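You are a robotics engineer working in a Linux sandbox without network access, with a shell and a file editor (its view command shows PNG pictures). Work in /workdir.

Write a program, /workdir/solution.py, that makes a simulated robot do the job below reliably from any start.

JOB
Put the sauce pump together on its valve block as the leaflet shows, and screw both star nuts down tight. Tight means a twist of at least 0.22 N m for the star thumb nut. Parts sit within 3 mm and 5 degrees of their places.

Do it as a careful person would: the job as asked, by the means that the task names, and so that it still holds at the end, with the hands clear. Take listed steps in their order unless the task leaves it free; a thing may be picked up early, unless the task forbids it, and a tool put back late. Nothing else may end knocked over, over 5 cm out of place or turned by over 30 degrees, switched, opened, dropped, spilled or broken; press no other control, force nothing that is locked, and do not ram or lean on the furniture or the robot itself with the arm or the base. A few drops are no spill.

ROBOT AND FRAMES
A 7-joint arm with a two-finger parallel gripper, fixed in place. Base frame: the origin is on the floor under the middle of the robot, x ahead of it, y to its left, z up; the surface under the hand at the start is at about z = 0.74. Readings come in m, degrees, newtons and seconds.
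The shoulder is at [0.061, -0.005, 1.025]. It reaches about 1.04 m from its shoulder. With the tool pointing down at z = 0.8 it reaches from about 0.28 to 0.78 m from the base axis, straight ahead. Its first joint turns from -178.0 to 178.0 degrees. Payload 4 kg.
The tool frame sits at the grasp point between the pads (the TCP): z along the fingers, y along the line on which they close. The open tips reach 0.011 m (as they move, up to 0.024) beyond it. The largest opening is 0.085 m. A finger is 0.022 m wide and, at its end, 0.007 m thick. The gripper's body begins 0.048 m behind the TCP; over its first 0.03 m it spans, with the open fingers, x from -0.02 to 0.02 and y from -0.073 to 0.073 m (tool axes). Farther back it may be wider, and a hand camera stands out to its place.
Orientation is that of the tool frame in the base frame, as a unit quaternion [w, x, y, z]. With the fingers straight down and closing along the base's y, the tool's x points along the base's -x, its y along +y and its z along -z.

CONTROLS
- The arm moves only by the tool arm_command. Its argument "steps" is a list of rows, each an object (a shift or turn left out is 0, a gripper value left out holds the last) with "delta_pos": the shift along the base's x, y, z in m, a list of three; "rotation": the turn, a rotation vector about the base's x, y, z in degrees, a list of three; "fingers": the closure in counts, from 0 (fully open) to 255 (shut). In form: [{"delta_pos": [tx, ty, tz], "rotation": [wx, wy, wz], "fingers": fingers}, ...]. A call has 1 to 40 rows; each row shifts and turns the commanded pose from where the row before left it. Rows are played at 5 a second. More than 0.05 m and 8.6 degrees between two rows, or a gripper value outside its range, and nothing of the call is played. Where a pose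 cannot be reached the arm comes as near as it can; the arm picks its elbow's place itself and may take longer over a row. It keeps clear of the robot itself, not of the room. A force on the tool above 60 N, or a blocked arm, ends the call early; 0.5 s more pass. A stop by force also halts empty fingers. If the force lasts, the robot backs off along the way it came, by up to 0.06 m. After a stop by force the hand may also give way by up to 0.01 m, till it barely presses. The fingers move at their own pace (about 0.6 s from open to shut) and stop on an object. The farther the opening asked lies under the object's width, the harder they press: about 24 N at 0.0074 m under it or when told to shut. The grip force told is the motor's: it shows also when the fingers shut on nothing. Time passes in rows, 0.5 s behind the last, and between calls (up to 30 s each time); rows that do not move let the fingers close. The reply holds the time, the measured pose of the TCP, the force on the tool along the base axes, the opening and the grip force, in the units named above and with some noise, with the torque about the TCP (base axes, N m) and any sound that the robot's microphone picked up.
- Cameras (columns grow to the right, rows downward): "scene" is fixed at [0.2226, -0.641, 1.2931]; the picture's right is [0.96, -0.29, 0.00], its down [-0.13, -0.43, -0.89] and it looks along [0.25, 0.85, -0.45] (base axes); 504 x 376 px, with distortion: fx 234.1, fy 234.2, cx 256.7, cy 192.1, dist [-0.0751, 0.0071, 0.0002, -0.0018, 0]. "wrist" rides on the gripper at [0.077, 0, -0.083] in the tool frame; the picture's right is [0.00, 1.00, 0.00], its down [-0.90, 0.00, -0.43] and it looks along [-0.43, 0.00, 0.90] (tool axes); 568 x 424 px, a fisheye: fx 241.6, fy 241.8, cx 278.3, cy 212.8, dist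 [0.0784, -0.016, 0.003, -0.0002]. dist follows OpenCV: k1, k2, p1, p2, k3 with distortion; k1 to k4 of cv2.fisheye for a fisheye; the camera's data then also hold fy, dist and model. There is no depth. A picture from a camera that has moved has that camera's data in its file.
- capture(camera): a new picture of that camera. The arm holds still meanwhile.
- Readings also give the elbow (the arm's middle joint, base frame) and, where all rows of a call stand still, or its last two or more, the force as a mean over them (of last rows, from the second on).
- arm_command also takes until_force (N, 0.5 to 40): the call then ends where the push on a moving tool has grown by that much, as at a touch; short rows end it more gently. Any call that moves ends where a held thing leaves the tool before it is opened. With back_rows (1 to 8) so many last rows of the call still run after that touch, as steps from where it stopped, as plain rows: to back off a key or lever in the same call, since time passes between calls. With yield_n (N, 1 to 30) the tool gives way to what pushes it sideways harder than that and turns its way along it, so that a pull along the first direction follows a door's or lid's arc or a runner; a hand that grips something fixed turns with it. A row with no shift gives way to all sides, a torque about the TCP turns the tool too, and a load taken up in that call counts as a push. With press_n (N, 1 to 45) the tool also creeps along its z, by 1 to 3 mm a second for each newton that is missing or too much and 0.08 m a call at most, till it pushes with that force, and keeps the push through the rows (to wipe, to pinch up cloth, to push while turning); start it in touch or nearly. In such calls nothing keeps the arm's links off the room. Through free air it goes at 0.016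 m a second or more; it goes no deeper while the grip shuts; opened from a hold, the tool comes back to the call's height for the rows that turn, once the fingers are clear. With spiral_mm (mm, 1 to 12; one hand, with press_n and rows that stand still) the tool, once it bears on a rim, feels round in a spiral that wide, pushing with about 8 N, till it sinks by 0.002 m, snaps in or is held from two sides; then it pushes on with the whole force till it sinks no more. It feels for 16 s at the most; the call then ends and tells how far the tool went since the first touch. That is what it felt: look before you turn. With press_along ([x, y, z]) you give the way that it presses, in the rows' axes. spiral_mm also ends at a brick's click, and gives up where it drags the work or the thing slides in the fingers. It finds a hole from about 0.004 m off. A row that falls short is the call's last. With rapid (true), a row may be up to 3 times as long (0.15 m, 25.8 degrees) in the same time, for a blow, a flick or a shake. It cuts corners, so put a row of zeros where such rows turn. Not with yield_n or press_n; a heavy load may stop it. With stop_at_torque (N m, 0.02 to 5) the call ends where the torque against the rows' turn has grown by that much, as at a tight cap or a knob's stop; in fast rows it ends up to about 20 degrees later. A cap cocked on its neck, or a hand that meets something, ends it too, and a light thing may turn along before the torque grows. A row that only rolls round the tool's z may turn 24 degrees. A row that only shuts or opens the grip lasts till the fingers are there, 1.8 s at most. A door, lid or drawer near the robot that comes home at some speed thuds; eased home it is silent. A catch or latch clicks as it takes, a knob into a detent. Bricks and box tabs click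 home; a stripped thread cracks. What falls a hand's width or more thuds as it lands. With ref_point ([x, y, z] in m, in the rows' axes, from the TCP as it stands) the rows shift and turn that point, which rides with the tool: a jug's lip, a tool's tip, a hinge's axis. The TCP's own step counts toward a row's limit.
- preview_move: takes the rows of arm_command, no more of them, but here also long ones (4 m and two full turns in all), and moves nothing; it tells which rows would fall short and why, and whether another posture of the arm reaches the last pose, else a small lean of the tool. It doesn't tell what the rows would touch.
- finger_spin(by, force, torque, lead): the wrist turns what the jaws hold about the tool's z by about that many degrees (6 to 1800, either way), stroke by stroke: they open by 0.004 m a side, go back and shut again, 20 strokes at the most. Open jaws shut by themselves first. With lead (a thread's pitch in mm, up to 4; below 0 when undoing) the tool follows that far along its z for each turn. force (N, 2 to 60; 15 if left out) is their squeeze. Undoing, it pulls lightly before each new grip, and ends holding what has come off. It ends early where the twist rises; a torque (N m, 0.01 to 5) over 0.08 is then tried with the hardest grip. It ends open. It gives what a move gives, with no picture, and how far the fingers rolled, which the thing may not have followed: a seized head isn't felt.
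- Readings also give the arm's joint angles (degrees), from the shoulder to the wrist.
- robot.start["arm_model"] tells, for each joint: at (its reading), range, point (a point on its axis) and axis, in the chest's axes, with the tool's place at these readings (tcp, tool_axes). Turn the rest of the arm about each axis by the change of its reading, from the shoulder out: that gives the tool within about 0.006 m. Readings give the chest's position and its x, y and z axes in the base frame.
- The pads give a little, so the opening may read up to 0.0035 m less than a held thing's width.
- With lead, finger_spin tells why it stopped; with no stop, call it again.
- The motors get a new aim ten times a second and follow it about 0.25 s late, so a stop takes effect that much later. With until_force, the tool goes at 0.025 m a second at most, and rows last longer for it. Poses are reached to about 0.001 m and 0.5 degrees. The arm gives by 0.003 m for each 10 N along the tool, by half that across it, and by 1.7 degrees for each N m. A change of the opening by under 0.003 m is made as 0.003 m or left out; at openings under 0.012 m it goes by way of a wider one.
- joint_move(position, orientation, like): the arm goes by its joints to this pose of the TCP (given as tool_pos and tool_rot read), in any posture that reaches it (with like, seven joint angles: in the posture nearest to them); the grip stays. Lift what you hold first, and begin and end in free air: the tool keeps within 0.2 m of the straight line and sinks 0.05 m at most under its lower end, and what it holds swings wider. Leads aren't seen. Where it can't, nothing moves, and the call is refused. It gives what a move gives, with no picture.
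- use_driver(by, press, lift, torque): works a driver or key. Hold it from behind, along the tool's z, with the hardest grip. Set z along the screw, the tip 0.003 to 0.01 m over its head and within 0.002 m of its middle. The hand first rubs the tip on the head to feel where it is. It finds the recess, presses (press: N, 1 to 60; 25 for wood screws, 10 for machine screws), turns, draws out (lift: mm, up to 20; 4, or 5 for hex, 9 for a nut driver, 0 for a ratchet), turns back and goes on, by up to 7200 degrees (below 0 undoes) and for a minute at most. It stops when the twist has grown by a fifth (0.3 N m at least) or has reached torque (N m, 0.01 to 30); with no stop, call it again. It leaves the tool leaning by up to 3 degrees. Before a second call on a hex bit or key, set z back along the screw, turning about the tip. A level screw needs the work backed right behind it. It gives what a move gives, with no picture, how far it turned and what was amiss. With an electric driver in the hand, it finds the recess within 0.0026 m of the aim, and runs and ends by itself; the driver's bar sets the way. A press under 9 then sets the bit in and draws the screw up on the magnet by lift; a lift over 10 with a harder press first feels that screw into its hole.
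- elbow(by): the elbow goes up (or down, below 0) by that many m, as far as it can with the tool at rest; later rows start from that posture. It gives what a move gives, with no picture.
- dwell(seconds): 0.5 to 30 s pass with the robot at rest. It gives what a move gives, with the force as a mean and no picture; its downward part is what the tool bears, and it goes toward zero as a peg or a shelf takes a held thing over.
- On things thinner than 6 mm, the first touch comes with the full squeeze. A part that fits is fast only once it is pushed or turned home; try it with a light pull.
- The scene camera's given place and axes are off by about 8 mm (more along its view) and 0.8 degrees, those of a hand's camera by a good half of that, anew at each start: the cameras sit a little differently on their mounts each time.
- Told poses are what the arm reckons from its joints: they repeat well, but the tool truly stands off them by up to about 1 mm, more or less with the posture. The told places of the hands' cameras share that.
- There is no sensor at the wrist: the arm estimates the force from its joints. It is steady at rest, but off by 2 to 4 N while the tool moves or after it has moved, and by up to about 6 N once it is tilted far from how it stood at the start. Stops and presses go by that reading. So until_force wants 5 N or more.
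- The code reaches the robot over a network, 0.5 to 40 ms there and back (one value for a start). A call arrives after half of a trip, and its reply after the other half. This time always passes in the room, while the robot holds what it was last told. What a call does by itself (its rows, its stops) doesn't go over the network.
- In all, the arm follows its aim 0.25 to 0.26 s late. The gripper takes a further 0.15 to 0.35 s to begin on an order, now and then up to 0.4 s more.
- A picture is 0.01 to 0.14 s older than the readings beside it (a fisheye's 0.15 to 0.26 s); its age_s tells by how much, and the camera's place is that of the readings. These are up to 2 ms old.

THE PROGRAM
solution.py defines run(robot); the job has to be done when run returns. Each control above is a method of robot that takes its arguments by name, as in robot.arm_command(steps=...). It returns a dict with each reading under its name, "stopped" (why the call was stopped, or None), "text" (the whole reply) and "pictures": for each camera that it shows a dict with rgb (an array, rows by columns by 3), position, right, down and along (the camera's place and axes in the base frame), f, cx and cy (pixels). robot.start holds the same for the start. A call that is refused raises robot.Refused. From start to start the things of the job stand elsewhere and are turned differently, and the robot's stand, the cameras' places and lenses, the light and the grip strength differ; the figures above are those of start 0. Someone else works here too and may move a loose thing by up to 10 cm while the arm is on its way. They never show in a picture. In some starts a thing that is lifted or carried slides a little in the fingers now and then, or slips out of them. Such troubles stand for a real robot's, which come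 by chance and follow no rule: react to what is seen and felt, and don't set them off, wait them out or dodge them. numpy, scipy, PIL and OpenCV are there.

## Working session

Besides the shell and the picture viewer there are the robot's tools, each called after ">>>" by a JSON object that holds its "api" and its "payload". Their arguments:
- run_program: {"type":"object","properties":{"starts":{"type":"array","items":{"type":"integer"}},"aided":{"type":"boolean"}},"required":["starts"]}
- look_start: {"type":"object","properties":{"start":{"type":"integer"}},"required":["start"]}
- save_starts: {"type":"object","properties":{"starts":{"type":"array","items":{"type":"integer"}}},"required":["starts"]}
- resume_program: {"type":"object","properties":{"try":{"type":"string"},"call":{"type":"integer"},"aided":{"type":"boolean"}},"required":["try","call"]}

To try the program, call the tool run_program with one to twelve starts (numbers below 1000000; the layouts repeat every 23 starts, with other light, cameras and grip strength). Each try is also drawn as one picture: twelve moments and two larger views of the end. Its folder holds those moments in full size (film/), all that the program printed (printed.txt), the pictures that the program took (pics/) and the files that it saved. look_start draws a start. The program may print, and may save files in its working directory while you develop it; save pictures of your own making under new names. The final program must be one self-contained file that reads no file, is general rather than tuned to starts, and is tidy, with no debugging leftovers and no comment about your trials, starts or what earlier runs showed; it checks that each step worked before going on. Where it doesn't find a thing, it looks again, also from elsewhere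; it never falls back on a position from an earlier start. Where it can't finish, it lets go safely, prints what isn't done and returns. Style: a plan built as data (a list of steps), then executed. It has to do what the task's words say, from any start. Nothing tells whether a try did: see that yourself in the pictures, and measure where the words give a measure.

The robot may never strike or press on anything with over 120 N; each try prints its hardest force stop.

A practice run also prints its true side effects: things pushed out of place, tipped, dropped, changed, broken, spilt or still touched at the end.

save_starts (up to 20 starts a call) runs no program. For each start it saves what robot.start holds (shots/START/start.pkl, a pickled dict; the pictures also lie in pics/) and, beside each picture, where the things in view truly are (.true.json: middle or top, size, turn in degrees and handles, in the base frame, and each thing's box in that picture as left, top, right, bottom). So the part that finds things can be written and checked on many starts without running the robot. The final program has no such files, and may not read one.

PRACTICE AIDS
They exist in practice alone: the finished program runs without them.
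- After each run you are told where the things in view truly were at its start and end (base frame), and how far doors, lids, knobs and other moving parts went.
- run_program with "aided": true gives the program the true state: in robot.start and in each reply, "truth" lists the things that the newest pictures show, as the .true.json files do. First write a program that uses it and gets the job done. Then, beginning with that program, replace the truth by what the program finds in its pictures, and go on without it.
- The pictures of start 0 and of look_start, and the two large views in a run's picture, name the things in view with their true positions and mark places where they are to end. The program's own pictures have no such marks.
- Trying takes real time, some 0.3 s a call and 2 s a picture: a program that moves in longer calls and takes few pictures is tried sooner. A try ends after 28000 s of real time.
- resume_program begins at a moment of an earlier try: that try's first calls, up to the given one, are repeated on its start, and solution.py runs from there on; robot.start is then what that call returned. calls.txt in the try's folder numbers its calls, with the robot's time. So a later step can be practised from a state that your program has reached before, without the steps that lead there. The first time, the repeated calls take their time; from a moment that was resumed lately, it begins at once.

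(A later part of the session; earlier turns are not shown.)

```bash
cd /workdir && cp -r src /tmp/src_before_final && python3 dev/final.py && wc -l solution.py && sed -n 1,470p solution.py
```

```text
unused def run
unused arg flanks eye
unused arg flanks step
unused arg edges step
unused arg edges step
undefined set()
1974 lines
1973 solution.py
"""Puts the sauce pump together on its valve block and screws both star nuts tight.

The hand camera sweeps the table, and the shapes of the block and the parts are fitted to the pictures' edges.
Each part is watched on the way to it, in the fingers and in its seat; one that has gone is looked for again.
"""
import itertools
import math
from dataclasses import dataclass, replace
from functools import cached_property, lru_cache

import cv2
import numpy as np
from scipy import fft
from scipy.spatial.transform import Rotation

MM = 0.001
X, Y, Z = np.eye(3)
TABLE = 0.74


class Trouble(Exception):
    """A step did not go as planned; `place` is where to look for what went wrong."""

    def __init__(self, what, place=None):
        super().__init__(what)
        self.place = place


# ---------------------------------------------------------------- poses

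def unit(v):
    v = np.asarray(v, float)
    return v / np.maximum(np.linalg.norm(v, axis=-1, keepdims=True), 1e-12)


def turn(axis, degrees):
    return Rotation.from_rotvec(unit(axis) * math.radians(degrees)).as_matrix()


def angle(a, b):
    return math.degrees(math.acos(np.clip(unit(a) @ unit(b), -1, 1)))


def swing(a, b):
    """The smallest rotation that takes direction a to direction b."""
    axis = np.cross(a, b)
    if np.linalg.norm(axis) < 1e-9:
        axis = np.cross(a, X if abs(unit(a)[0]) < 0.9 else Y)
    return turn(axis, angle(a, b))


def heading(v):
    return math.degrees(math.atan2(v[1], v[0]))


class Pose:
    """A rigid placement: position p and rotation matrix R."""

    def __init__(self, p=(0, 0, 0), R=np.eye(3)):
        self.p, self.R = np.array(p, float), np.array(R, float)

    def __matmul__(self, other):
        return Pose(self.p + self.R @ other.p, self.R @ other.R)

    def inverse(self):
        return Pose(-self.p @ self.R, self.R.T)

    def out(self, points):
        return points @ self.R.T + self.p

    def into(self, points):
        return (points - self.p) @ self.R

    def shifted(self, by):
        return Pose(self.p + by, self.R)

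    def nudged(self, twist):
        return Pose(self.p + twist[:3], Rotation.from_rotvec(twist[3:]).as_matrix() @ self.R)

    def twist_from(self, other):
        return np.r_[self.p - other.p, Rotation.from_matrix(self.R @ other.R.T).as_rotvec()]

    @property
    def axis(self):
        return self.R[:, 2]


# ---------------------------------------------------------------- solids

def spread(a, b, step):
    n = max(2, round(abs(b - a) / step + 0.01))
    return a + (b - a) * (np.arange(n) + 0.5) / n


def circle(x, y, z, radius, step):
    a = spread(0, 2 * math.pi, min(step / radius, 0.6))
    ring = np.stack([np.cos(a), np.sin(a), 0 * a], 1)
    return ring * radius + [x, y, z], np.cross(Z, ring)


def segment(a, b, step):
    a, b = np.asarray(a, float), np.asarray(b, float)
    along = spread(0, 1, step / np.linalg.norm(b - a))[:, None]
    return a + along * (b - a), np.tile(unit(b - a), (len(along), 1))


def slab(origin, ray, low, high):
    ray = np.where(np.abs(ray) < 1e-9, 1e-9, ray)
    a, b = (low - origin) / ray, (high - origin) / ray
    return np.minimum(a, b), np.maximum(a, b)


def chord(offset, ray, radius):
    a = np.maximum((ray * ray).sum(-1), 1e-12)
    middle = -(offset * ray).sum(-1) / a
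    half = np.sqrt(np.maximum(middle**2 - ((offset * offset).sum(-1) - radius**2) / a, 0))
    return middle - half, middle + half


class Rod:
    """An upright cylinder, given in mm. `shows` names its visible edges: top, bottom, sides."""

    def __init__(self, diameter, bottom, top, x=0.0, y=0.0, shows='tbs'):
        self.radius, self.bottom, self.top = diameter * MM / 2, bottom * MM, top * MM
        self.centre, self.shows = np.array([x, y]) * MM, shows

    def edges(self, step):
        return [circle(*self.centre, z, self.radius, step)
                for z, letter in ((self.top, 't'), (self.bottom, 'b')) if letter in self.shows]

    def flanks(self, eye, step):
        if 's' not in self.shows:
            return []
        to_eye = eye[:2] - self.centre
        facing = math.atan2(to_eye[1], to_eye[0])
        half = math.acos(min(self.radius / max(np.hypot(*to_eye), 1e-6), 1))
        feet = [self.centre + self.radius * np.array([math.cos(a), math.sin(a)])
                for a in (facing - half, facing + half)]
        return [segment([*foot, self.bottom], [*foot, self.top], step) for foot in feet]

    def crossing(self, origin, ray, grow):
        a, b = chord(origin[:, :2] - self.centre, ray[:, :2], self.radius + grow)
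        c, d = slab(origin[:, 2], ray[:, 2], self.bottom - grow, self.top + grow)
        return np.maximum(a, c), np.minimum(b, d)

    def skin(self, step):
        wall = [(self.radius, z) for z in np.linspace(self.bottom, self.top, 2 + int((self.top - self.bottom) / step))]
        caps = [(r, z) for r in spread(0, self.radius, step) for z in (self.bottom, self.top)]
        return np.vstack([circle(*self.centre, z, r, step)[0] for r, z in wall + caps])


class Box:
    """A cuboid given by its x, y and z ranges in mm; `shows` may name its top, bottom and side edges."""

    def __init__(self, x, y, z, shows='tbs', pose=Pose()):
        self.low, self.high = np.sort(np.array([x, y, z], float) * MM).T
        self.shows, self.pose = shows, pose

    def edges(self, step):
        (x0, y0, z0), (x1, y1, z1) = self.low, self.high
        corners = [(x0, y0), (x1, y0), (x1, y1), (x0, y1)]
        ends = [((*a, z), (*b, z)) for z, letter in ((z1, 't'), (z0, 'b')) if letter in self.shows
                for a, b in zip(corners, corners[1:] + corners[:1])]
        ends += [((*a, z0), (*a, z1)) for a in corners if 's' in self.shows]
        return [segment(*self.pose.out(np.array(pair)), step) for pair in ends]

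    def flanks(self, eye, step):
        return []

    def crossing(self, origin, ray, grow):
        a, b = slab(self.pose.into(origin), ray @ self.pose.R, self.low - grow, self.high + grow)
        return a.max(1), b.min(1)

    def skin(self, step):
        ticks = [np.linspace(a, b, 2 + int((b - a) / step)) for a, b in zip(self.low, self.high)]
        faces = [np.stack(np.meshgrid(*[t[[0, -1]] if i == k else t for i, t in enumerate(ticks)]), -1)
                 for k in range(3)]
        return self.pose.out(np.vstack([face.reshape(-1, 3) for face in faces]))


class Sphere:
    def __init__(self, diameter):
        self.radius = diameter * MM / 2

    def edges(self, step):
        return []

    def flanks(self, eye, step):
        sine = self.radius / np.linalg.norm(eye)
        points, tangents = circle(0, 0, self.radius * sine, self.radius, step)
        R = swing(Z, eye)
        return [((points * [math.sqrt(1 - sine**2), math.sqrt(1 - sine**2), 1]) @ R.T, tangents @ R.T)]

    def crossing(self, origin, ray, grow):
        return chord(origin, ray, self.radius + grow)

    def skin(self, step):
        return self.radius * unit(Box((-9, 9), (-9, 9), (-9, 9)).skin(step))


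class Star(Rod):
    """A six-lobed knob with a lobe along x and a bevelled top; to the touch, a hexagon with a corner along y."""

    BEVEL = 0.92

    def __init__(self, diameter, waist, bottom, top):
        super().__init__(diameter, bottom, top)
        self.depth = (diameter - waist) * MM / 2
        a = spread(0, 2 * math.pi, math.pi / 24)
        rays = np.c_[np.cos(a), np.sin(a), 0 * a]
        self.rim = (self.radius - self.depth * (1 - np.cos(6 * a)) / 2)[:, None] * rays
        off_flat = (a + math.pi / 6) % (math.pi / 3) - math.pi / 6
        self.hull = (self.radius * math.cos(math.pi / 6) / np.cos(off_flat))[:, None] * rays

    def edges(self, step):
        tangents = unit(np.roll(self.rim, -1, 0) - np.roll(self.rim, 1, 0))
        return [(self.rim * share + z * Z, tangents) for z, share in ((self.top, self.BEVEL), (self.bottom, 0.98))]

    def flanks(self, eye, step):
        aside = unit(self.rim - eye) @ np.cross(Z, eye)
        return [segment(foot + self.bottom * Z, foot + self.top * Z, step)
                for foot in self.rim[[aside.argmin(), aside.argmax()]]]

    def skin(self, step):
        heights = np.linspace(self.bottom, self.top, 2 + int((self.top - self.bottom) / step))
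        return np.vstack([self.hull + z * Z for z in heights]
                         + [self.hull * share + z * Z for share in np.arange(0.1, 1, 0.12) for z in heights[[0, -1]]])

    def crossing(self, origin, ray, grow):
        a, b = chord(origin[:, :2], ray[:, :2], (self.radius - self.depth) * self.BEVEL + grow)
        c, d = slab(origin[:, 2], ray[:, 2], self.bottom - grow, self.top + grow)
        return np.maximum(a, c), np.minimum(b, d)


class Shape:
    """A union of solids with holes bored into them."""

    def __init__(self, solids, holes=(), step=2 * MM):
        self.solids, self.holes, self.step = solids, holes, step
        self.edges = [edge for piece in (*solids, *holes) for edge in piece.edges(step)]
        self.skin = np.vstack([solid.skin(max(2 * MM, step / 2)) for solid in solids])
        self.reach = np.linalg.norm(self.skin, axis=1).max()

    @cached_property
    def specks(self):
        """A few hundred points of the skin."""
        return self.skin[::len(self.skin) // 400 + 1]

    @cached_property
    def core(self):
        """A few dozen points just under the skin of the first solid."""
        points = self.solids[0].skin(2 * MM)
        for hole in self.holes:
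            points = points[np.linalg.norm(points[:, :2] - hole.centre, axis=1) > hole.radius + MM]
        points = points[np.linspace(0, len(points) - 1, 41).astype(int)]
        return 0.9 * points + 0.1 * points.mean(0)

    def outline(self, eye):
        """Points and tangents of all edges as seen from eye, hidden ones included."""
        lines = self.edges + [line for solid in self.solids for line in solid.flanks(eye, self.step)]
        return np.vstack([line[0] for line in lines]), np.vstack([line[1] for line in lines])

    def hides(self, points, eye, grow=-0.1 * MM):
        """Which of the points cannot be seen from eye for this shape."""
        ray, far = unit(eye - points), np.linalg.norm(eye - points, axis=1)
        gaps = [hole.crossing(points, ray, -grow) for hole in self.holes]
        hidden = np.zeros(len(points), bool)
        for solid in self.solids:
            near, end = solid.crossing(points, ray, grow)
            near, end = np.maximum(near, 0), np.minimum(end, far)
            inside = end - near
            for a, b in gaps:
                inside -= np.maximum(np.minimum(b, end) - np.maximum(a, near), 0)
            hidden |= inside > 0.1 * MM
        return hidden


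class Squashed:
    """A shape that is pressed together along its y to a share of its width."""

    def __init__(self, shape, share):
        self.whole, self.scale = shape, np.array([1, share, 1])
        self.step, self.reach, self.core = shape.step, shape.reach, shape.core * self.scale

    def outline(self, eye):
        points, tangents = self.whole.outline(eye / self.scale)
        return points * self.scale, unit(tangents * self.scale)

    def hides(self, points, eye):
        return self.whole.hides(points / self.scale, eye / self.scale)


# ---------------------------------------------------------------- the hand and the parts (mm)

def tip_depth(opening):
    """How far the fingertips reach beyond the TCP; they swing outward on parallel links."""
    return math.sqrt(0.0575**2 - (opening / 2 - 0.0057)**2) - 0.033


def link(a, b, width, thickness):
    a, b = np.array([0, *a]), np.array([0, *b])
    return Box((-width / 2, width / 2), (-thickness / 2, thickness / 2), (0, np.linalg.norm(b - a)), '',
               Pose(a * MM, swing(Z, b - a)))


def finger_solids(opening):
    half, tip = opening / 2 / MM, tip_depth(opening) / MM
    knuckle = (62 - 7 * (1 - half / 42.5)**2, tip - 100 + 7 * (1 - half / 42.5))
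    solids = [Box((-x, x), (s * (half + inner), s * (half + outer)), (tip - back, tip - front), '')
              for s in (1, -1) for x, inner, outer, back, front in ((11, 0, 7, 37.5, 0), (8, 7, 13, 42, 6))]
    for s in (1, -1):
        solids += [Box((-14, 14), (s * (half + 1), s * (half + 18)), (tip - 52, tip - 39), ''),
                   Box((-14, 14), (s * (half + 18), s * (half + 31)), (tip - 57, tip - 44), ''),
                   link((s * (half + 25), tip - 51), (s * knuckle[0], knuckle[1]), 28, 13),
                   link((s * 13, -78), (s * (half + 7.5), tip - 45), 39, 12),
                   link((s * 31, -84), (s * (knuckle[0] + 5), knuckle[1]), 28, 14)]
    return solids


PALM = [Box((-15, 15), (-21, 21), (-70, -49), ''), Box((-17, 17), (-36, 36), (-80, -62), ''),
        Box((-17, 17), (-43, 43), (-104, -72), '')]
WRIST = [Rod(78, -180, -102, shows=''), Rod(84, -350, -180, shows=''),
         Box((-57, -28), (-18, 18), (-121, -81), ''),
         Box((62, 100), (-15, 15), (-118, -78), ''), Box((35, 65), (-8, 8), (-130, -102), ''),
         Box((30, 84), (-47, 47), (-172, -138), '')]
WRIST_SKIN = np.vstack([solid.skin(16 * MM) for solid in WRIST])


@lru_cache(64)
def gripper(opening):
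    return Shape(finger_solids(opening) + PALM, step=40 * MM)


@lru_cache(64)
def hand_points(opening):
    """Points on the fingertips, and points on the rest of the hand."""
    solids = finger_solids(opening)
    tips = np.vstack([solid.skin(6 * MM) for solid in solids[:4]])
    return tips, np.vstack([solid.skin(14 * MM) for solid in solids[4:] + PALM] + [WRIST_SKIN])


@dataclass
class Cue:
    """Tints that give a part away (with their heights), the tilts it may then have, and where on its axis."""
    tints: dict
    tilts: tuple
    along: float = 0
    tries: int = 8


@dataclass
class Grip:
    """A way to take a part, in mm and in the part's axes."""
    width: float
    point: tuple             # where the pads meet it
    depth: float             # how far the fingertips pass that point
    cost: float = 0
    aside: float = 0         # how far the point lies off the middle of the pads, either way
    spins: range = range(0, 360, 15)
    rolls: tuple = (0,)
    sink: float = 0          # how much lower the hand is sent, so that the fingertips slide on the table
    lays: bool = True        # whether the part can be laid on its side from this grip
    endwise: bool = False    # whether the pads close along the part's axis


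@dataclass(eq=False)
class Kind:
    """A sort of thing. Parts have their origin in the middle, and z up as they are built in."""
    name: str
    shape: Shape
    repeat: float = 0        # degrees about z after which it looks the same; 0 for round things
    places: tuple = ()       # mm along the block of its seats
    tint: str = None
    cues: tuple = ()
    grips: tuple = ()
    seat: float = 0          # mm over the table of its middle, when it is in place
    drop: float = 0          # mm above its place from which it may be let go
    lead_in: float = 0       # mm above that at which it first meets its mates
    press: float = 2.5       # mm past that height to which the hand is sent
    lean: float = 0          # degrees by which the tool may lean while it is put in
    squeeze: float = 8       # mm under its width to which the fingers are sent; 0 for a soft part
    roll: float = 0.3        # degrees by which it may stay askew between the pads
    sure: float = 0.3        # the score at which a picture shows it in its seat
    reversible: bool = False


CENTRES, STUDS, ROW = (-58, 0, 58), (-108, 108), (-75, 0, 75)
BLOCK = Kind('valve block', Shape(
    [Box((-124, 124), (-31, 31), (25, 64), 't')]
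    + [Box((s * 93, s * 123), (-31, 31), (0, 25), '') for s in (1, -1)]
    + [Box((s * 93, s * 123), (-51.5, 51.5), (0, 4), 't') for s in (1, -1)]
    + [Rod(8, 64, 153, x, shows='s') for x in STUDS],
    [Rod(43.4, 53, 64, x, shows='t') for x in CENTRES] + [Rod(25, 30, 53, x, shows='t') for x in CENTRES],
    step=3 * MM), 180)
SEAL_BOARD = Kind('seal drain board', Shape(
    [Box((-119.7, 119.7), (-129.7, 129.7), (0, 8), 'tb')]
    + [Rod(25, 8, 12, x, -90, '') for x in ROW] + [Rod(25, 8, 18, x, 80, 't') for x in ROW]
    + [Box((x - 5, x + 5), (-38, 14), (8, 18), 't') for x in ROW],
    [Rod(21, 8, 12, x, -90, 't') for x in ROW], step=4 * MM), 360)
PISTON_BOARD = Kind('piston drain board', Shape(
    [Box((-129.7, 129.7), (-129.7, 129.7), (0, 8), 'tb')]
    + [Rod(5, 8, 12, x, -90, 't') for x in (-45, 45)] + [Rod(40, 8, 19, x, 80, '') for x in ROW]
    + [Box((x - 5, x + 5), (-45, 15), (8, 18), 't') for x in (-83, 83)],
    [Rod(34.5, 8, 19, x, 80, 't') for x in ROW], step=4 * MM), 360)
LEAFLET = Kind('leaflet', Shape(
    [Box((-210, 210), (0, 301), (-3, 0), 't', Pose([0, -0.097, 0.005], turn(X, 60)))], step=5 * MM), 360)

ORIGIN = (0, 0, 0)
BALL = Kind(
    'valve ball', Shape([Sphere(22)]), places=CENTRES, tint='red', cues=[Cue({'red': (15,)}, (0,))],
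    grips=[Grip(22, ORIGIN, 8), Grip(22, ORIGIN, 5.5, 1.5), Grip(22, ORIGIN, 7, 1, 5), Grip(22, ORIGIN, 4.5, 3, 6)],
    seat=41, drop=36, press=-1.5, lean=5, sure=0.4)
RING = Kind(
    'seal ring', Shape([Rod(39, -2.5, 2.5, shows='tb')], [Rod(25, -2.5, 2.5, shows='tb')]),
    places=CENTRES, tint='blue', cues=[Cue({'blue': (4, 20)}, (0,))],
    grips=[Grip(28, ORIGIN, 5), Grip(28, ORIGIN, 4, 2, 4), Grip(28, ORIGIN, 1.5, 6, sink=2.2),
           Grip(28, ORIGIN, 0.5, 10, 7, sink=2.2)],
    seat=55.5, drop=22, lean=18, squeeze=0, sure=0.45, reversible=True)
CYLINDER = Kind(
    'pump cylinder', Shape([Rod(40, -35, 35)], [Rod(31, -35, 35, shows='t')], step=3 * MM),
    places=CENTRES, tint='amber', cues=[Cue({'amber': (25,)}, (0, 13, 90))],
    grips=[Grip(40, (0, 0, 18), 12), Grip(40, ORIGIN, 12, 1), Grip(40, (0, 0, 26), 8, 1.5),
           Grip(40, (0, 0, -18), 12, 2), Grip(70, ORIGIN, 6, 8, spins=range(0, 360, 180), endwise=True)],
    seat=93, lead_in=6, lean=33, reversible=True)
PISTON = Kind(
    'piston', Shape([Rod(30.5, -44.5, -24.5), Rod(30.6, -35.5, -33, shows='tb'),
                     Rod(10, -24.5, 42.5, shows='s'), Rod(8, 42.5, 44.5, shows='t')]),
    places=CENTRES, tint='grey',
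    cues=[Cue({'upright': (45, 60, 75), 'pale': (18,)}, (0,), tries=40),
          Cue({'bluish': (25,), 'pale': (18,)}, (99, 92, 85), -34)],
    grips=[Grip(10, (0, 0, 36), 8), Grip(10, (0, 0, 39), 8, 0.5), Grip(10, (0, 0, 41), 8, 1),
           Grip(30.5, (0, 0, -28), 7, 1), Grip(30.5, (0, 0, -35), 8, 1), Grip(30.5, (0, 0, -40), 6, 3),
           Grip(10, (0, 0, -5), 6, 1.5, 4), Grip(10, (0, 0, 10), 4, 4, 5)],
    seat=102.5, lead_in=70, lean=26)
YOKE = Kind(
    'yoke bar', Shape([Box((-124, 124), (-23, 23), (-7, 7))], [Rod(12, -7, 7, x, shows='t') for x in CENTRES]
                      + [Rod(9, -7, 7, x, shows='t') for x in STUDS], step=3 * MM),
    repeat=180, places=(0,), tint='blue', cues=[Cue({'blue': (20,)}, (0, 5, 11))],
    grips=[Grip(46, (x, 0, 0), depth, abs(x) / 8 + (9 - depth) / 3, 0, range(0, 360, 180), (0, -4, 4, -8, 8))
           for x in (0, -15, 15, -30, 30) for depth in (9, 5.5, 2.5)],
    seat=135, lead_in=25, lean=18, roll=3, sure=0.5, reversible=True)
NUT = Kind(
    'star thumb nut', Shape([Star(34, 27.7, -1.5, 10), Rod(19, -10, -1.5, shows='bs')]),
    repeat=60, places=STUDS, tint='dark', cues=[Cue({'dark': (14,)}, (0, 55, 90, 180))],
    grips=[Grip(width, (0, 0, 4), depth, cost + (8 - depth) / 2, 0, range(first, 360, 60), lays=not first)
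           for width, first, cost in ((29.4, 30, 0), (33.5, 0, 1)) for depth in (8, 5)]
    + [Grip(33.5, (0, 0, 2), 4.5, 6, 6.5, range(0, 360, 60)), Grip(29.4, (0, 0, 2), 4.5, 7, 6.5, range(30, 360, 60)),
       Grip(20, ORIGIN, 5, 8, spins=range(0, 360, 180), endwise=True)],
    seat=159, lead_in=4, lean=4, squeeze=13, sure=0.4)
PARTS = (YOKE, BALL, RING, CYLINDER, NUT, PISTON)            # the easiest to find first
LEAFLET_ORDER = (BALL, RING, CYLINDER, PISTON, YOKE, NUT)
ROUND_STUDS = Shape([Rod(18, 64, 158, x) for x in STUDS], step=20 * MM)
ROUND_BLOCK = Shape([Box((-124, 124), (-33, 33), (0, 66)), Box((-80, 80), (-21, 21), (66, 130))], step=20 * MM)

BLOCK_TOP = 64       # mm over the table
RING_FLAT = 0.75     # the score below which a ring may be lying askew in its bore
PITCH = 1.25         # mm, of the studs' thread
NUT_DOWN = 152       # mm over the table of the middle of a nut that bears on the yoke
TIGHT = 0.32         # N m, with a margin over the 0.22 that the job asks for


# ---------------------------------------------------------------- pictures

def ramp(x, zero, one):
    return np.clip((x - zero) / (one - zero), 0, 1)


def blur(image, sigma):
    return cv2.GaussianBlur(image, (0, 0), sigma)
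```

```bash
cd /workdir && grep -n -i -E "truth|DEV|note\(|open\(|pickle|start ?[0-9]|run 0|earlier|trial" solution.py; grep -n "#" solution.py | grep -v "# -----" | awk 'NR>26' | cut -c1-170; cat src/g_arm.py
```

```text
1478:    # ---- moving
1546:    # ---- looking
1629:    # ---- fetching
1727:    # ---- putting down and putting in
1839:    # ---- screwing
1909:    # ---- after a trouble, and at the end
# ---------------------------------------------------------------- the arm

class Chain:
    """Forward and inverse kinematics from the robot's own arm model."""

    def __init__(self, start):
        model = start['arm_model']
        chest, frame = np.array(start['chest position']), np.array(start['chest axes'])
        self.at, self.limits = np.array(model['at']), np.array(model['range'])
        self.points = chest + np.array(model['point']) @ frame
        self.axes = unit(np.array(model['axis']) @ frame)
        self.tool = Pose(chest + np.array(model['tcp']) @ frame,
                         Rotation.from_matrix((np.array(model['tool_axes']) @ frame).T).as_matrix())
        self.shoulder = np.array([*self.points[0, :2], self.points[1, 2]])
        self.upper = np.linalg.norm(self.points[3] - self.points[1])
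        self.fore = np.linalg.norm(self.points[5] - self.points[3])
        self.hand = np.linalg.norm(self.tool.p - self.points[5])

    def forward(self, q):
        """Tool positions and rotations, joint points and joint axes for rows of joint angles."""
        R, t = np.tile(np.eye(3), (len(q), 1, 1)), np.zeros((len(q), 3))
        points, axes = [], []
        for j in range(7):
            points.append(R @ self.points[j] + t)
            axes.append(R @ self.axes[j])
            K = np.cross(np.eye(3), self.axes[j])
            a = np.radians(q[:, j] - self.at[j])[:, None, None]
            R = R @ (np.eye(3) + np.sin(a) * K + (1 - np.cos(a)) * (K @ K))
            t = points[-1] - R @ self.points[j]
        return R @ self.tool.p + t, R @ self.tool.R, np.stack(points, 1), np.stack(axes, 1)

    def span(self, bend):
        return math.sqrt(self.upper**2 + self.fore**2 + 2 * self.upper * self.fore * math.cos(math.radians(bend)))

    def inverse(self, poses):
        """Elbow-up joint angles for the poses, and how many degrees each stays off the joint limits."""
        p, R = np.array([pose.p for pose in poses]), np.array([pose.R for pose in poses])
        wrist = p - self.hand * R[:, :, 2] - self.shoulder
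        cosine = ((wrist * wrist).sum(1) - self.upper**2 - self.fore**2) / (2 * self.upper * self.fore)
        bend = np.arccos(np.clip(cosine, -1, 1))
        q = np.zeros((len(p), 7))
        q[:, 0] = np.arctan2(wrist[:, 1], wrist[:, 0])
        q[:, 1] = (np.arctan2(np.hypot(wrist[:, 0], wrist[:, 1]), wrist[:, 2])
                   - np.arctan2(self.fore * np.sin(bend), self.upper + self.fore * np.cos(bend)))
        q[:, 3] = bend
        _, straight, _, axes = self.forward(np.degrees(q))
        frame = np.stack([np.cross(axes[:, 4], axes[:, 5]), axes[:, 5], -axes[:, 4]], 2)
        rest = frame.transpose(0, 2, 1) @ R @ straight.transpose(0, 2, 1) @ frame
        q[:, 4] = -np.arctan2(rest[:, 1, 2], rest[:, 0, 2])
        q[:, 5] = np.arccos(np.clip(rest[:, 2, 2], -1, 1))
        q[:, 6] = -np.arctan2(rest[:, 2, 1], -rest[:, 2, 0])
        q = np.degrees(q)
        room = np.minimum(q - self.limits[:, 0], self.limits[:, 1] - q)
        room[:, 3] = np.minimum(room[:, 3] + 4, q[:, 3] - 10)
        room[:, 5] = np.minimum(room[:, 5], q[:, 5] - 8)
        return q, room.min(1)

    def within_reach(self, pose):
        """The pose, leaning towards the shoulder as far as the arm needs to take it."""
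        for _ in range(70):
            if np.linalg.norm(pose.p - self.hand * pose.axis - self.shoulder) < self.span(22):
                break
            pose = Pose(pose.p, turn(np.cross(pose.axis, pose.p - self.shoulder), 1) @ pose.R)
        return pose

    def outward(self, point):
        return unit((point - self.shoulder) * [1, 1, 0])


def between(a, b, shift=0.045, degrees=8.0):
    """Poses from a (left out) to b, in steps no longer than given."""
    twist = b.twist_from(a)
    n = max(1, math.ceil(np.linalg.norm(twist[:3]) / shift),
            math.ceil(math.degrees(np.linalg.norm(twist[3:])) / degrees))
    return [a.nudged(twist * k / n) for k in range(1, n + 1)]


def pointing_down(side):
    """The tool's rotation with the fingers down and the camera towards `side` (a heading in degrees)."""
    return turn(Z, side) @ np.diag([1.0, -1.0, -1.0])


class Arm:
    """Sends moves and keeps the commanded pose (`aim`) and the newest readings."""

    WIDEST = 0.0853

    def __init__(self, robot):
        self.robot, self.chain = robot, Chain(robot.start)
        self.read(robot.start)
        self.aim = self.pose
        self.mount = Mount(self.pose.inverse() @ told_pose(robot.start['pictures']['wrist']))

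    def read(self, reply):
        w, x, y, z = reply['tool_rot']
        self.pose = Pose(reply['tool_pos'], Rotation.from_quat([x, y, z, w]).as_matrix())
        self.joints = np.array(reply['joint angles'], float)
        self.opening, self.squeeze = reply['opening'], reply['grip_force']
        self.stopped, self.reply = reply['stopped'], reply

    def call(self, control, **arguments):
        try:
            self.read(getattr(self.robot, control)(**arguments))
        except self.robot.Refused as refusal:
            raise Trouble(f'{control} was refused: {refusal}')

    def counts(self, opening):
        return int(np.clip(round(255 * (1 - opening / self.WIDEST)), 0, 255))

    def play(self, poses, opening=None, **options):
        """Runs through the poses, one row each; tells whether it got to the last."""
        for first in range(0, len(poses), 40):
            path = [self.aim] + poses[first:first + 40]
            twists = [b.twist_from(a) for a, b in zip(path, path[1:])]
            rows = [{'delta_pos': t[:3].round(6).tolist(), 'rotation': np.degrees(t[3:]).round(4).tolist()}
                    for t in twists]
            if opening is not None and first == 0:
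                rows[0]['fingers'] = self.counts(opening)
            self.call('arm_command', steps=rows, **options)
            self.aim = path[-1]
            if self.stopped or self.lag() > 8 * MM:
                way = unit(path[-1].p - path[0].p)
                straight = self.stopped and "on the row's line" in self.stopped and 'until_force' in options
                self.aim = self.aim.shifted(way * (way @ (self.pose.p - self.aim.p))) if straight else self.pose
                return False
        return True

    def lag(self):
        twist = self.pose.twist_from(self.aim)
        return np.linalg.norm(twist[:3]) + 0.1 * np.linalg.norm(twist[3:])

    def grip(self, opening):
        self.play([self.aim], opening)

    def trim(self):
        """What has to be added to a commanded pose for the tool to stand there."""
        twist = self.aim.twist_from(self.pose)
        return np.r_[np.clip(twist[:3], -4 * MM, 4 * MM), np.clip(twist[3:], -0.015, 0.015)]

    def repose(self, goal):
        """Goes to the goal by the joints, into the elbow-up posture."""
        x, y, z, w = Rotation.from_matrix(goal.R).as_quat().tolist()
        self.call('joint_move', position=goal.p.tolist(), orientation=[w, x, y, z],
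                  like=np.clip(self.chain.inverse([goal])[0][0], *self.chain.limits.T).tolist())
        self.aim = self.pose if self.stopped else goal
        return not self.stopped

    def route(self, goal, headroom):
        """Rows up, across as the joints would go, and down to the goal; headroom tells how far a pose could sink."""
        ends = np.array([self.joints, self.chain.inverse([goal])[0][0]])
        share = np.linspace(0, 1, 61)[:, None]
        p, R, _, _ = self.chain.forward(ends[0] + share * (ends[1] - ends[0]))
        first, last = self.aim.twist_from(Pose(p[0], R[0])), goal.twist_from(Pose(p[-1], R[-1]))
        across = [Pose(*pair).nudged((1 - s) * first + s * last) for *pair, s in zip(p, R, share[:, 0])]
        level = max(pose.p[2] - headroom(pose) for pose in across[::2])
        heights = np.linspace(max(level, self.aim.p[2]), max(level, goal.p[2]), len(across))
        across = [Pose([*pose.p[:2], z], pose.R) for pose, z in zip(across, heights)]
        fine = between(self.aim, across[0], 0.01) + across + between(across[-1], goal, 0.01)
        fine = [self.aim] + [self.chain.within_reach(pose) for pose in fine[:-1]] + [goal]
        rows = [self.aim]
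        for corner, beyond in zip(fine[1:], fine[2:] + [None]):
            bends = beyond is None or len(between(rows[-1], beyond)) > 1
            if bends or np.linalg.norm(np.cross(corner.p - rows[-1].p, unit(beyond.p - rows[-1].p))) > 3 * MM:
                rows += between(rows[-1], corner)
        return rows[1:]

    def picture(self):
        reply = self.robot.capture(camera='wrist')
        self.truth = reply.get('truth')  # DEV
        return View(reply['pictures']['wrist'], self.mount, self.pose, self.opening)
```

>>> {"api": "run_program", "payload": {"starts": [97,98,99,100,101,102,103]}}

```text
start 97: the program ran to its end; ended at 826 s after 342 calls; force stops 0; side effects: none; picture: runs/031_start97/film.png
truly, at the start (base frame, m): valve ball middle [0.801, 0.438, 0.751], turned -139.0 degrees; seal ring middle [0.543, 0.445, 0.76], turned 90.0 degrees; pump cylinder middle [0.665, 0.398, 0.783], turned -16.0 degrees; piston middle [0.459, 0.129, 0.784], turned 159.0 degrees; valve ball middle [0.684, 0.187, 0.751], turned 81.0 degrees; seal ring middle [0.543, 0.37, 0.76], turned 90.0 degrees; pump cylinder middle [0.759, 0.203, 0.775], turned -147.0 degrees; piston middle [0.381, 0.011, 0.784], turned 67.0 degrees; valve ball middle [0.479, -0.019, 0.751], turned -139.0 degrees; seal ring middle [0.543, 0.295, 0.76], turned 90.0 degrees; pump cylinder middle [0.38, 0.401, 0.775], turned -125.0 degrees; piston middle [0.694, 0.133, 0.784], turned -121.0 degrees; yoke bar middle [0.55, -0.104, 0.752], turned -171.0 degrees; star thumb nut middle [0.449, -0.285, 0.758], turned 149.0 degrees; star thumb nut middle [0.526, -0.386, 0.758], turned -79.0 degrees; seal drain board middle [0.555, 0.37, 0.749], turned -90.0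 degrees
truly, at the end (base frame, m): pump cylinder middle [0.595, 0.07, 0.833], turned -80.0 degrees; piston middle [0.595, 0.013, 0.842], turned 144.0 degrees; pump cylinder middle [0.595, 0.128, 0.833], turned 153.0 degrees; piston middle [0.595, 0.127, 0.843], turned 82.0 degrees; pump cylinder middle [0.595, 0.013, 0.833], turned -175.0 degrees; piston middle [0.596, 0.07, 0.842], turned -121.0 degrees; yoke bar middle [0.595, 0.07, 0.875], turned -90.0 degrees; star thumb nut middle [0.595, 0.178, 0.892], turned -107.0 degrees; star thumb nut middle [0.595, -0.038, 0.892], turned -122.0 degrees; seal drain board middle [0.555, 0.37, 0.749], turned -90.0 degrees; leaflet middle [0.906, 0.132, 0.873], turned -91.0 degrees
The pump is put together and both nuts are tight.

start 98: the program ran to its end; ended at 1005 s after 421 calls; force stops 0; side effects: none; picture: runs/031_start98/film.png
truly, at the start (base frame, m): valve ball middle [0.536, 0.155, 0.751], turned -136.0 degrees; seal ring middle [0.593, 0.495, 0.76], turned 90.0 degrees; pump cylinder middle [0.426, 0.294, 0.775], turned 122.0 degrees; piston middle [0.458, -0.193, 0.792], turned -34.0 degrees; valve ball middle [0.603, 0.125, 0.751], turned -95.0 degrees; seal ring middle [0.593, 0.42, 0.76], turned 90.0 degrees; pump cylinder middle [0.779, 0.412, 0.775], turned -170.0 degrees; piston middle [0.738, 0.043, 0.784], turned 22.0 degrees; valve ball middle [0.586, 0.602, 0.751], turned 22.0 degrees; seal ring middle [0.593, 0.345, 0.76], turned 90.0 degrees; pump cylinder middle [0.738, 0.144, 0.775], turned -53.0 degrees; piston middle [0.543, 0.007, 0.751], turned 21.0 degrees; yoke bar middle [0.551, -0.267, 0.763], turned -94.0 degrees; star thumb nut middle [0.736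, -0.022, 0.75], turned -166.0 degrees; star thumb nut middle [0.694, -0.223, 0.758], turned -93.0 degrees; piston drain board middle [0.57, -0.216, 0.75], turned -104.0 degrees
truly, at the end (base frame, m): pump cylinder middle [0.645, 0.063, 0.833], turned 106.0 degrees; piston middle [0.645, 0.063, 0.843], turned -4.0 degrees; pump cylinder middle [0.646, 0.178, 0.833], turned -107.0 degrees; piston middle [0.645, 0.121, 0.842], turned 37.0 degrees; pump cylinder middle [0.645, 0.121, 0.833], turned -51.0 degrees; piston middle [0.646, 0.178, 0.842], turned -77.0 degrees; yoke bar middle [0.645, 0.12, 0.875], turned -90.0 degrees; star thumb nut middle [0.645, 0.228, 0.892], turned -146.0 degrees; star thumb nut middle [0.645, 0.012, 0.892], turned -154.0 degrees; seal drain board middle [0.605, 0.42, 0.749], turned -90.0 degrees; leaflet middle [0.914, 0.133, 0.873], turned -82.0 degrees
fit the yoke bar at 0 mm along the block: the yoke bar left the fingers
The pump is put together and both nuts are tight.

start 99: the program ran to its end; ended at 975 s after 392 calls; force stops 0; side effects: none; picture: runs/031_start99/film.png
truly, at the start (base frame, m): valve ball middle [0.723, -0.394, 0.751], turned -179.0 degrees; seal ring middle [0.59, -0.447, 0.76], turned 7.0 degrees; pump cylinder middle [0.576, -0.265, 0.76], turned 174.0 degrees; piston middle [0.174, -0.56, 0.784], turned 166.0 degrees; valve ball middle [0.474, -0.415, 0.759], turned 173.0 degrees; seal ring middle [0.515, -0.455, 0.76], turned 7.0 degrees; pump cylinder middle [0.374, -0.476, 0.779], turned 108.0 degrees; piston middle [-0.179, -0.655, 0.784], turned 139.0 degrees; valve ball middle [0.336, -0.383, 0.751], turned -120.0 degrees; seal ring middle [0.441,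 -0.464, 0.76], turned 7.0 degrees; pump cylinder middle [0.441, -0.655, 0.759], turned 9.0 degrees; piston middle [-0.185, -0.271, 0.784], turned 54.0 degrees; yoke bar middle [0.147, -0.346, 0.751], turned -175.0 degrees; star thumb nut middle [0.079, -0.583, 0.75], turned 102.0 degrees; star thumb nut middle [0.131, -0.432, 0.75], turned -77.0 degrees
truly, at the end (base frame, m): piston middle [0.278, -0.494, 0.842], turned -179.0 degrees; piston middle [0.22, -0.494, 0.842], turned -175.0 degrees; piston middle [0.162, -0.495, 0.842], turned 114.0 degrees; yoke bar middle [0.22, -0.495, 0.875], turned 180.0 degrees; star thumb nut middle [0.112, -0.495, 0.892], turned 27.0 degrees; star thumb nut middle [0.328, -0.495, 0.892], turned -138.0 degrees; seal drain board middle [0.517, -0.467, 0.749], turned -173.0 degrees; leaflet middle [0.157, -0.788, 0.873], turned -179.0 degrees
The pump is put together and both nuts are tight.

start 100: the program ran to its end; ended at 485 s after 317 calls; force stops 0; side effects: none; picture: runs/031_start100/film.png
truly, at the start (base frame, m): valve ball middle [0.429, 0.188, 0.751], turned -100.0 degrees; seal ring middle [0.493, 0.545, 0.76], turned 90.0 degrees; pump cylinder middle [0.562, 0.666, 0.775], turned 29.0 degrees; piston middle [0.377, 0.212, 0.784], turned 42.0 degrees; seal ring middle [0.493, 0.47, 0.76], turned 90.0 degrees; pump cylinder middle [0.747, 0.5, 0.775], turned -52.0 degrees; piston middle [0.485, -0.082, 0.792], turned -33.0 degrees; valve ball middle [0.691, 0.248, 0.751], turned 137.0 degrees; seal ring middle [0.493, 0.395, 0.76], turned 90.0 degrees; pump cylinder middle [0.341, 0.341, 0.775], turned -80.0 degrees; piston middle [0.68, -0.013, 0.784], turned 37.0 degrees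; yoke bar middle [0.385, -0.233, 0.762], turned 163.0 degrees; star thumb nut middle [0.679, 0.133, 0.75], turned -157.0 degrees; star thumb nut middle [0.351, 0.028, 0.75], turned 179.0 degrees; piston drain board middle [0.46, -0.158, 0.75], turned -85.0 degrees
truly, at the end (base frame, m): pump cylinder middle [0.545, 0.17, 0.833], turned -61.0 degrees; piston middle [0.544, 0.228, 0.843], turned 26.0 degrees; pump cylinder middle [0.544, 0.228, 0.833], turned 21.0 degrees; piston middle [0.545, 0.171, 0.843], turned -3.0 degrees; pump cylinder middle [0.546, 0.112, 0.833], turned -106.0 degrees; piston middle [0.545, 0.112, 0.843], turned 52.0 degrees; yoke bar middle [0.456, 0.158, 0.747], turned -91.0 degrees; star thumb nut middle [0.679, 0.133, 0.75], turned -157.0 degrees; star thumb nut middle [0.351, 0.028, 0.75], turned 179.0 degrees; seal drain board middle [0.505, 0.47, 0.749], turned -90.0 degrees; piston drain board middle [0.46, -0.158, 0.75], turned -85.0 degrees; leaflet middle [0.835, 0.17, 0.873], turned -93.0 degrees
fit the yoke bar at 0 mm along the block: the yoke bar left the fingers
fit the yoke bar at 0 mm along the block: no yoke bar lay so that the hand could take it
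fit the yoke bar at 0 mm along the block: no yoke bar lay so that the hand could take it
fit the yoke bar at 0 mm along the block: no yoke bar lay so that the hand could take it
fit the yoke bar at 0 mm along the block: no yoke bar lay so that the hand could take it
fit the yoke bar at 0 mm along the block: no yoke bar lay so that the hand could take it
fit the yoke bar at 0 mm along the block: no yoke bar lay so that the hand could take it
fit the yoke bar at 0 mm along the block: no yoke bar lay so that the hand could take it
Not done: fit the yoke bar at 0 mm along the block; fit the star thumb nut at -108 mm along the block; fit the star thumb nut at 108 mm along the block; screw down the nut at 108 mm; screw down the nut at -108 mm; tighten the nut at -108 mm; tighten the nut at 108 mm; tighten the nut at -108 mm; tighten the nut at 108 mm

start 101: the program ran to its end; ended at 870 s after 374 calls; force stops 0; side effects: none; picture: runs/031_start101/film.png
truly, at the start (base frame, m): valve ball middle [0.309, 0.279, 0.751], turned 47.0 degrees; seal ring middle [0.211, 0.557, 0.76], turned 135.0 degrees; pump cylinder middle [0.12, 0.425, 0.775], turned -16.0 degrees; piston middle [0.705, -0.054, 0.792], turned 156.0 degrees; valve ball middle [0.41, 0.714, 0.751], turned -129.0 degrees; seal ring middle [0.264, 0.504, 0.76], turned 135.0 degrees; pump cylinder middle [0.541, 0.416, 0.775], turned 19.0 degrees; piston middle [0.389, 0.249, 0.784], turned 23.0 degrees; valve ball middle [0.5, 0.505, 0.751], turned 29.0 degrees; seal ring middle [0.317, 0.451, 0.76], turned 135.0 degrees; pump cylinder middle [0.191, 0.635, 0.775], turned 90.0 degrees; piston middle [0.55, 0.058, 0.792], turned -124.0 degrees; yoke bar middle [0.641,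 0.281, 0.759], turned -49.0 degrees; star thumb nut middle [0.828, 0.305, 0.75], turned 102.0 degrees; star thumb nut middle [0.894, 0.044, 0.75], turned -162.0 degrees; seal drain board middle [0.272, 0.513, 0.749], turned -45.0 degrees
truly, at the end (base frame, m): piston middle [0.554, 0.289, 0.842], turned -174.0 degrees; piston middle [0.513, 0.33, 0.842], turned 24.0 degrees; piston middle [0.471, 0.371, 0.843], turned -94.0 degrees; yoke bar middle [0.513, 0.329, 0.875], turned -45.0 degrees; star thumb nut middle [0.589, 0.252, 0.892], turned 74.0 degrees; star thumb nut middle [0.436, 0.405, 0.892], turned -30.0 degrees; seal drain board middle [0.272, 0.513, 0.749], turned -45.0 degrees; leaflet middle [0.693, 0.574, 0.873], turned -45.0 degrees
The pump is put together and both nuts are tight.

start 102: the program ran to its end; ended at 879 s after 355 calls; force stops 0; side effects: none; picture: runs/031_start102/film.png
truly, at the start (base frame, m): valve ball middle [0.581, 0.502, 0.751], turned -12.0 degrees; seal ring middle [0.677, 0.408, 0.76], turned 91.0 degrees; pump cylinder middle [0.457, 0.436, 0.775], turned -56.0 degrees; piston middle [0.787, -0.104, 0.784], turned -67.0 degrees; valve ball middle [0.503, 0.037, 0.751], turned -16.0 degrees; seal ring middle [0.679, 0.333, 0.76], turned 91.0 degrees; pump cylinder middle [0.751, 0.104, 0.775], turned -31.0 degrees; piston middle [0.423, -0.035, 0.784], turned -88.0 degrees; valve ball middle [0.491, 0.369, 0.751], turned -140.0 degrees; seal ring middle [0.68, 0.258, 0.76], turned 91.0 degrees; pump cylinder middle [0.571, 0.007, 0.775], turned 28.0 degrees; piston middle [0.505, -0.109, 0.792], turned 35.0 degrees; yoke bar middle [0.6, -0.171, 0.764], turned -78.0 degrees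; star thumb nut middle [0.769, -0.162, 0.75], turned -5.0 degrees; star thumb nut middle [0.425, -0.175, 0.75], turned 26.0 degrees
truly, at the end (base frame, m): pump cylinder middle [0.645, 0.013, 0.833], turned -73.0 degrees; piston middle [0.646, 0.129, 0.843], turned -52.0 degrees; pump cylinder middle [0.646, 0.071, 0.833], turned -15.0 degrees; piston middle [0.646, 0.071, 0.842], turned -74.0 degrees; pump cylinder middle [0.646, 0.129, 0.833], turned 74.0 degrees; piston middle [0.646, 0.013, 0.842], turned 50.0 degrees; yoke bar middle [0.646, 0.07, 0.875], turned -90.0 degrees; star thumb nut middle [0.645, 0.178, 0.892], turned 61.0 degrees; star thumb nut middle [0.645, -0.038, 0.892], turned -34.0 degrees; seal drain board middle [0.691, 0.334, 0.749], turned -89.0 degrees; leaflet middle [0.938, 0.026, 0.873], turned -90.0 degrees
The pump is put together and both nuts are tight.

start 103: the program ran to its end; ended at 1022 s after 428 calls; force stops 0; side effects: none; picture: runs/031_start103/film.png
truly, at the start (base frame, m): seal ring middle [0.543, 0.495, 0.76], turned 90.0 degrees; pump cylinder middle [0.534, 0.1, 0.775], turned -170.0 degrees; piston middle [0.4, 0.049, 0.784], turned -116.0 degrees; seal ring middle [0.543, 0.42, 0.76], turned 90.0 degrees; pump cylinder middle [0.745, 0.52, 0.775], turned 64.0 degrees; piston middle [0.378, -0.165, 0.784], turned 12.0 degrees; valve ball middle [0.436, 0.386, 0.759], turned 126.0 degrees; seal ring middle [0.543, 0.345, 0.76], turned 90.0 degrees; pump cylinder middle [0.738, 0.256, 0.76], turned -162.0 degrees; piston middle [0.597, -0.392, 0.751], turned 0.0 degrees; yoke bar middle [0.54, -0.18, 0.765], turned -90.0 degrees; star thumb nut middle [0.679, 0.179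, 0.75], turned 27.0 degrees; star thumb nut middle [0.76, -0.222, 0.75], turned -21.0 degrees
truly, at the end (base frame, m): pump cylinder middle [0.594, 0.063, 0.833], turned 142.0 degrees; piston middle [0.594, 0.121, 0.842], turned -116.0 degrees; pump cylinder middle [0.594, 0.121, 0.833], turned 3.0 degrees; piston middle [0.594, 0.063, 0.842], turned 42.0 degrees; pump cylinder middle [0.595, 0.179, 0.833], turned 163.0 degrees; piston middle [0.595, 0.179, 0.842], turned 12.0 degrees; yoke bar middle [0.595, 0.12, 0.875], turned -90.0 degrees; star thumb nut middle [0.595, 0.012, 0.892], turned -72.0 degrees; star thumb nut middle [0.595, 0.228, 0.892], turned 30.0 degrees; leaflet middle [0.858, 0.195, 0.873], turned -97.0 degrees; seal drain board middle [0.555, 0.42, 0.749], turned -90.0 degrees
truly, parts that move: white mailer left inner wall turns from 90 (shut) to 0 (open) degrees: 0 at the start, 0 to 0 on the way, 0 at the end
The pump is put together and both nuts are tight.
```

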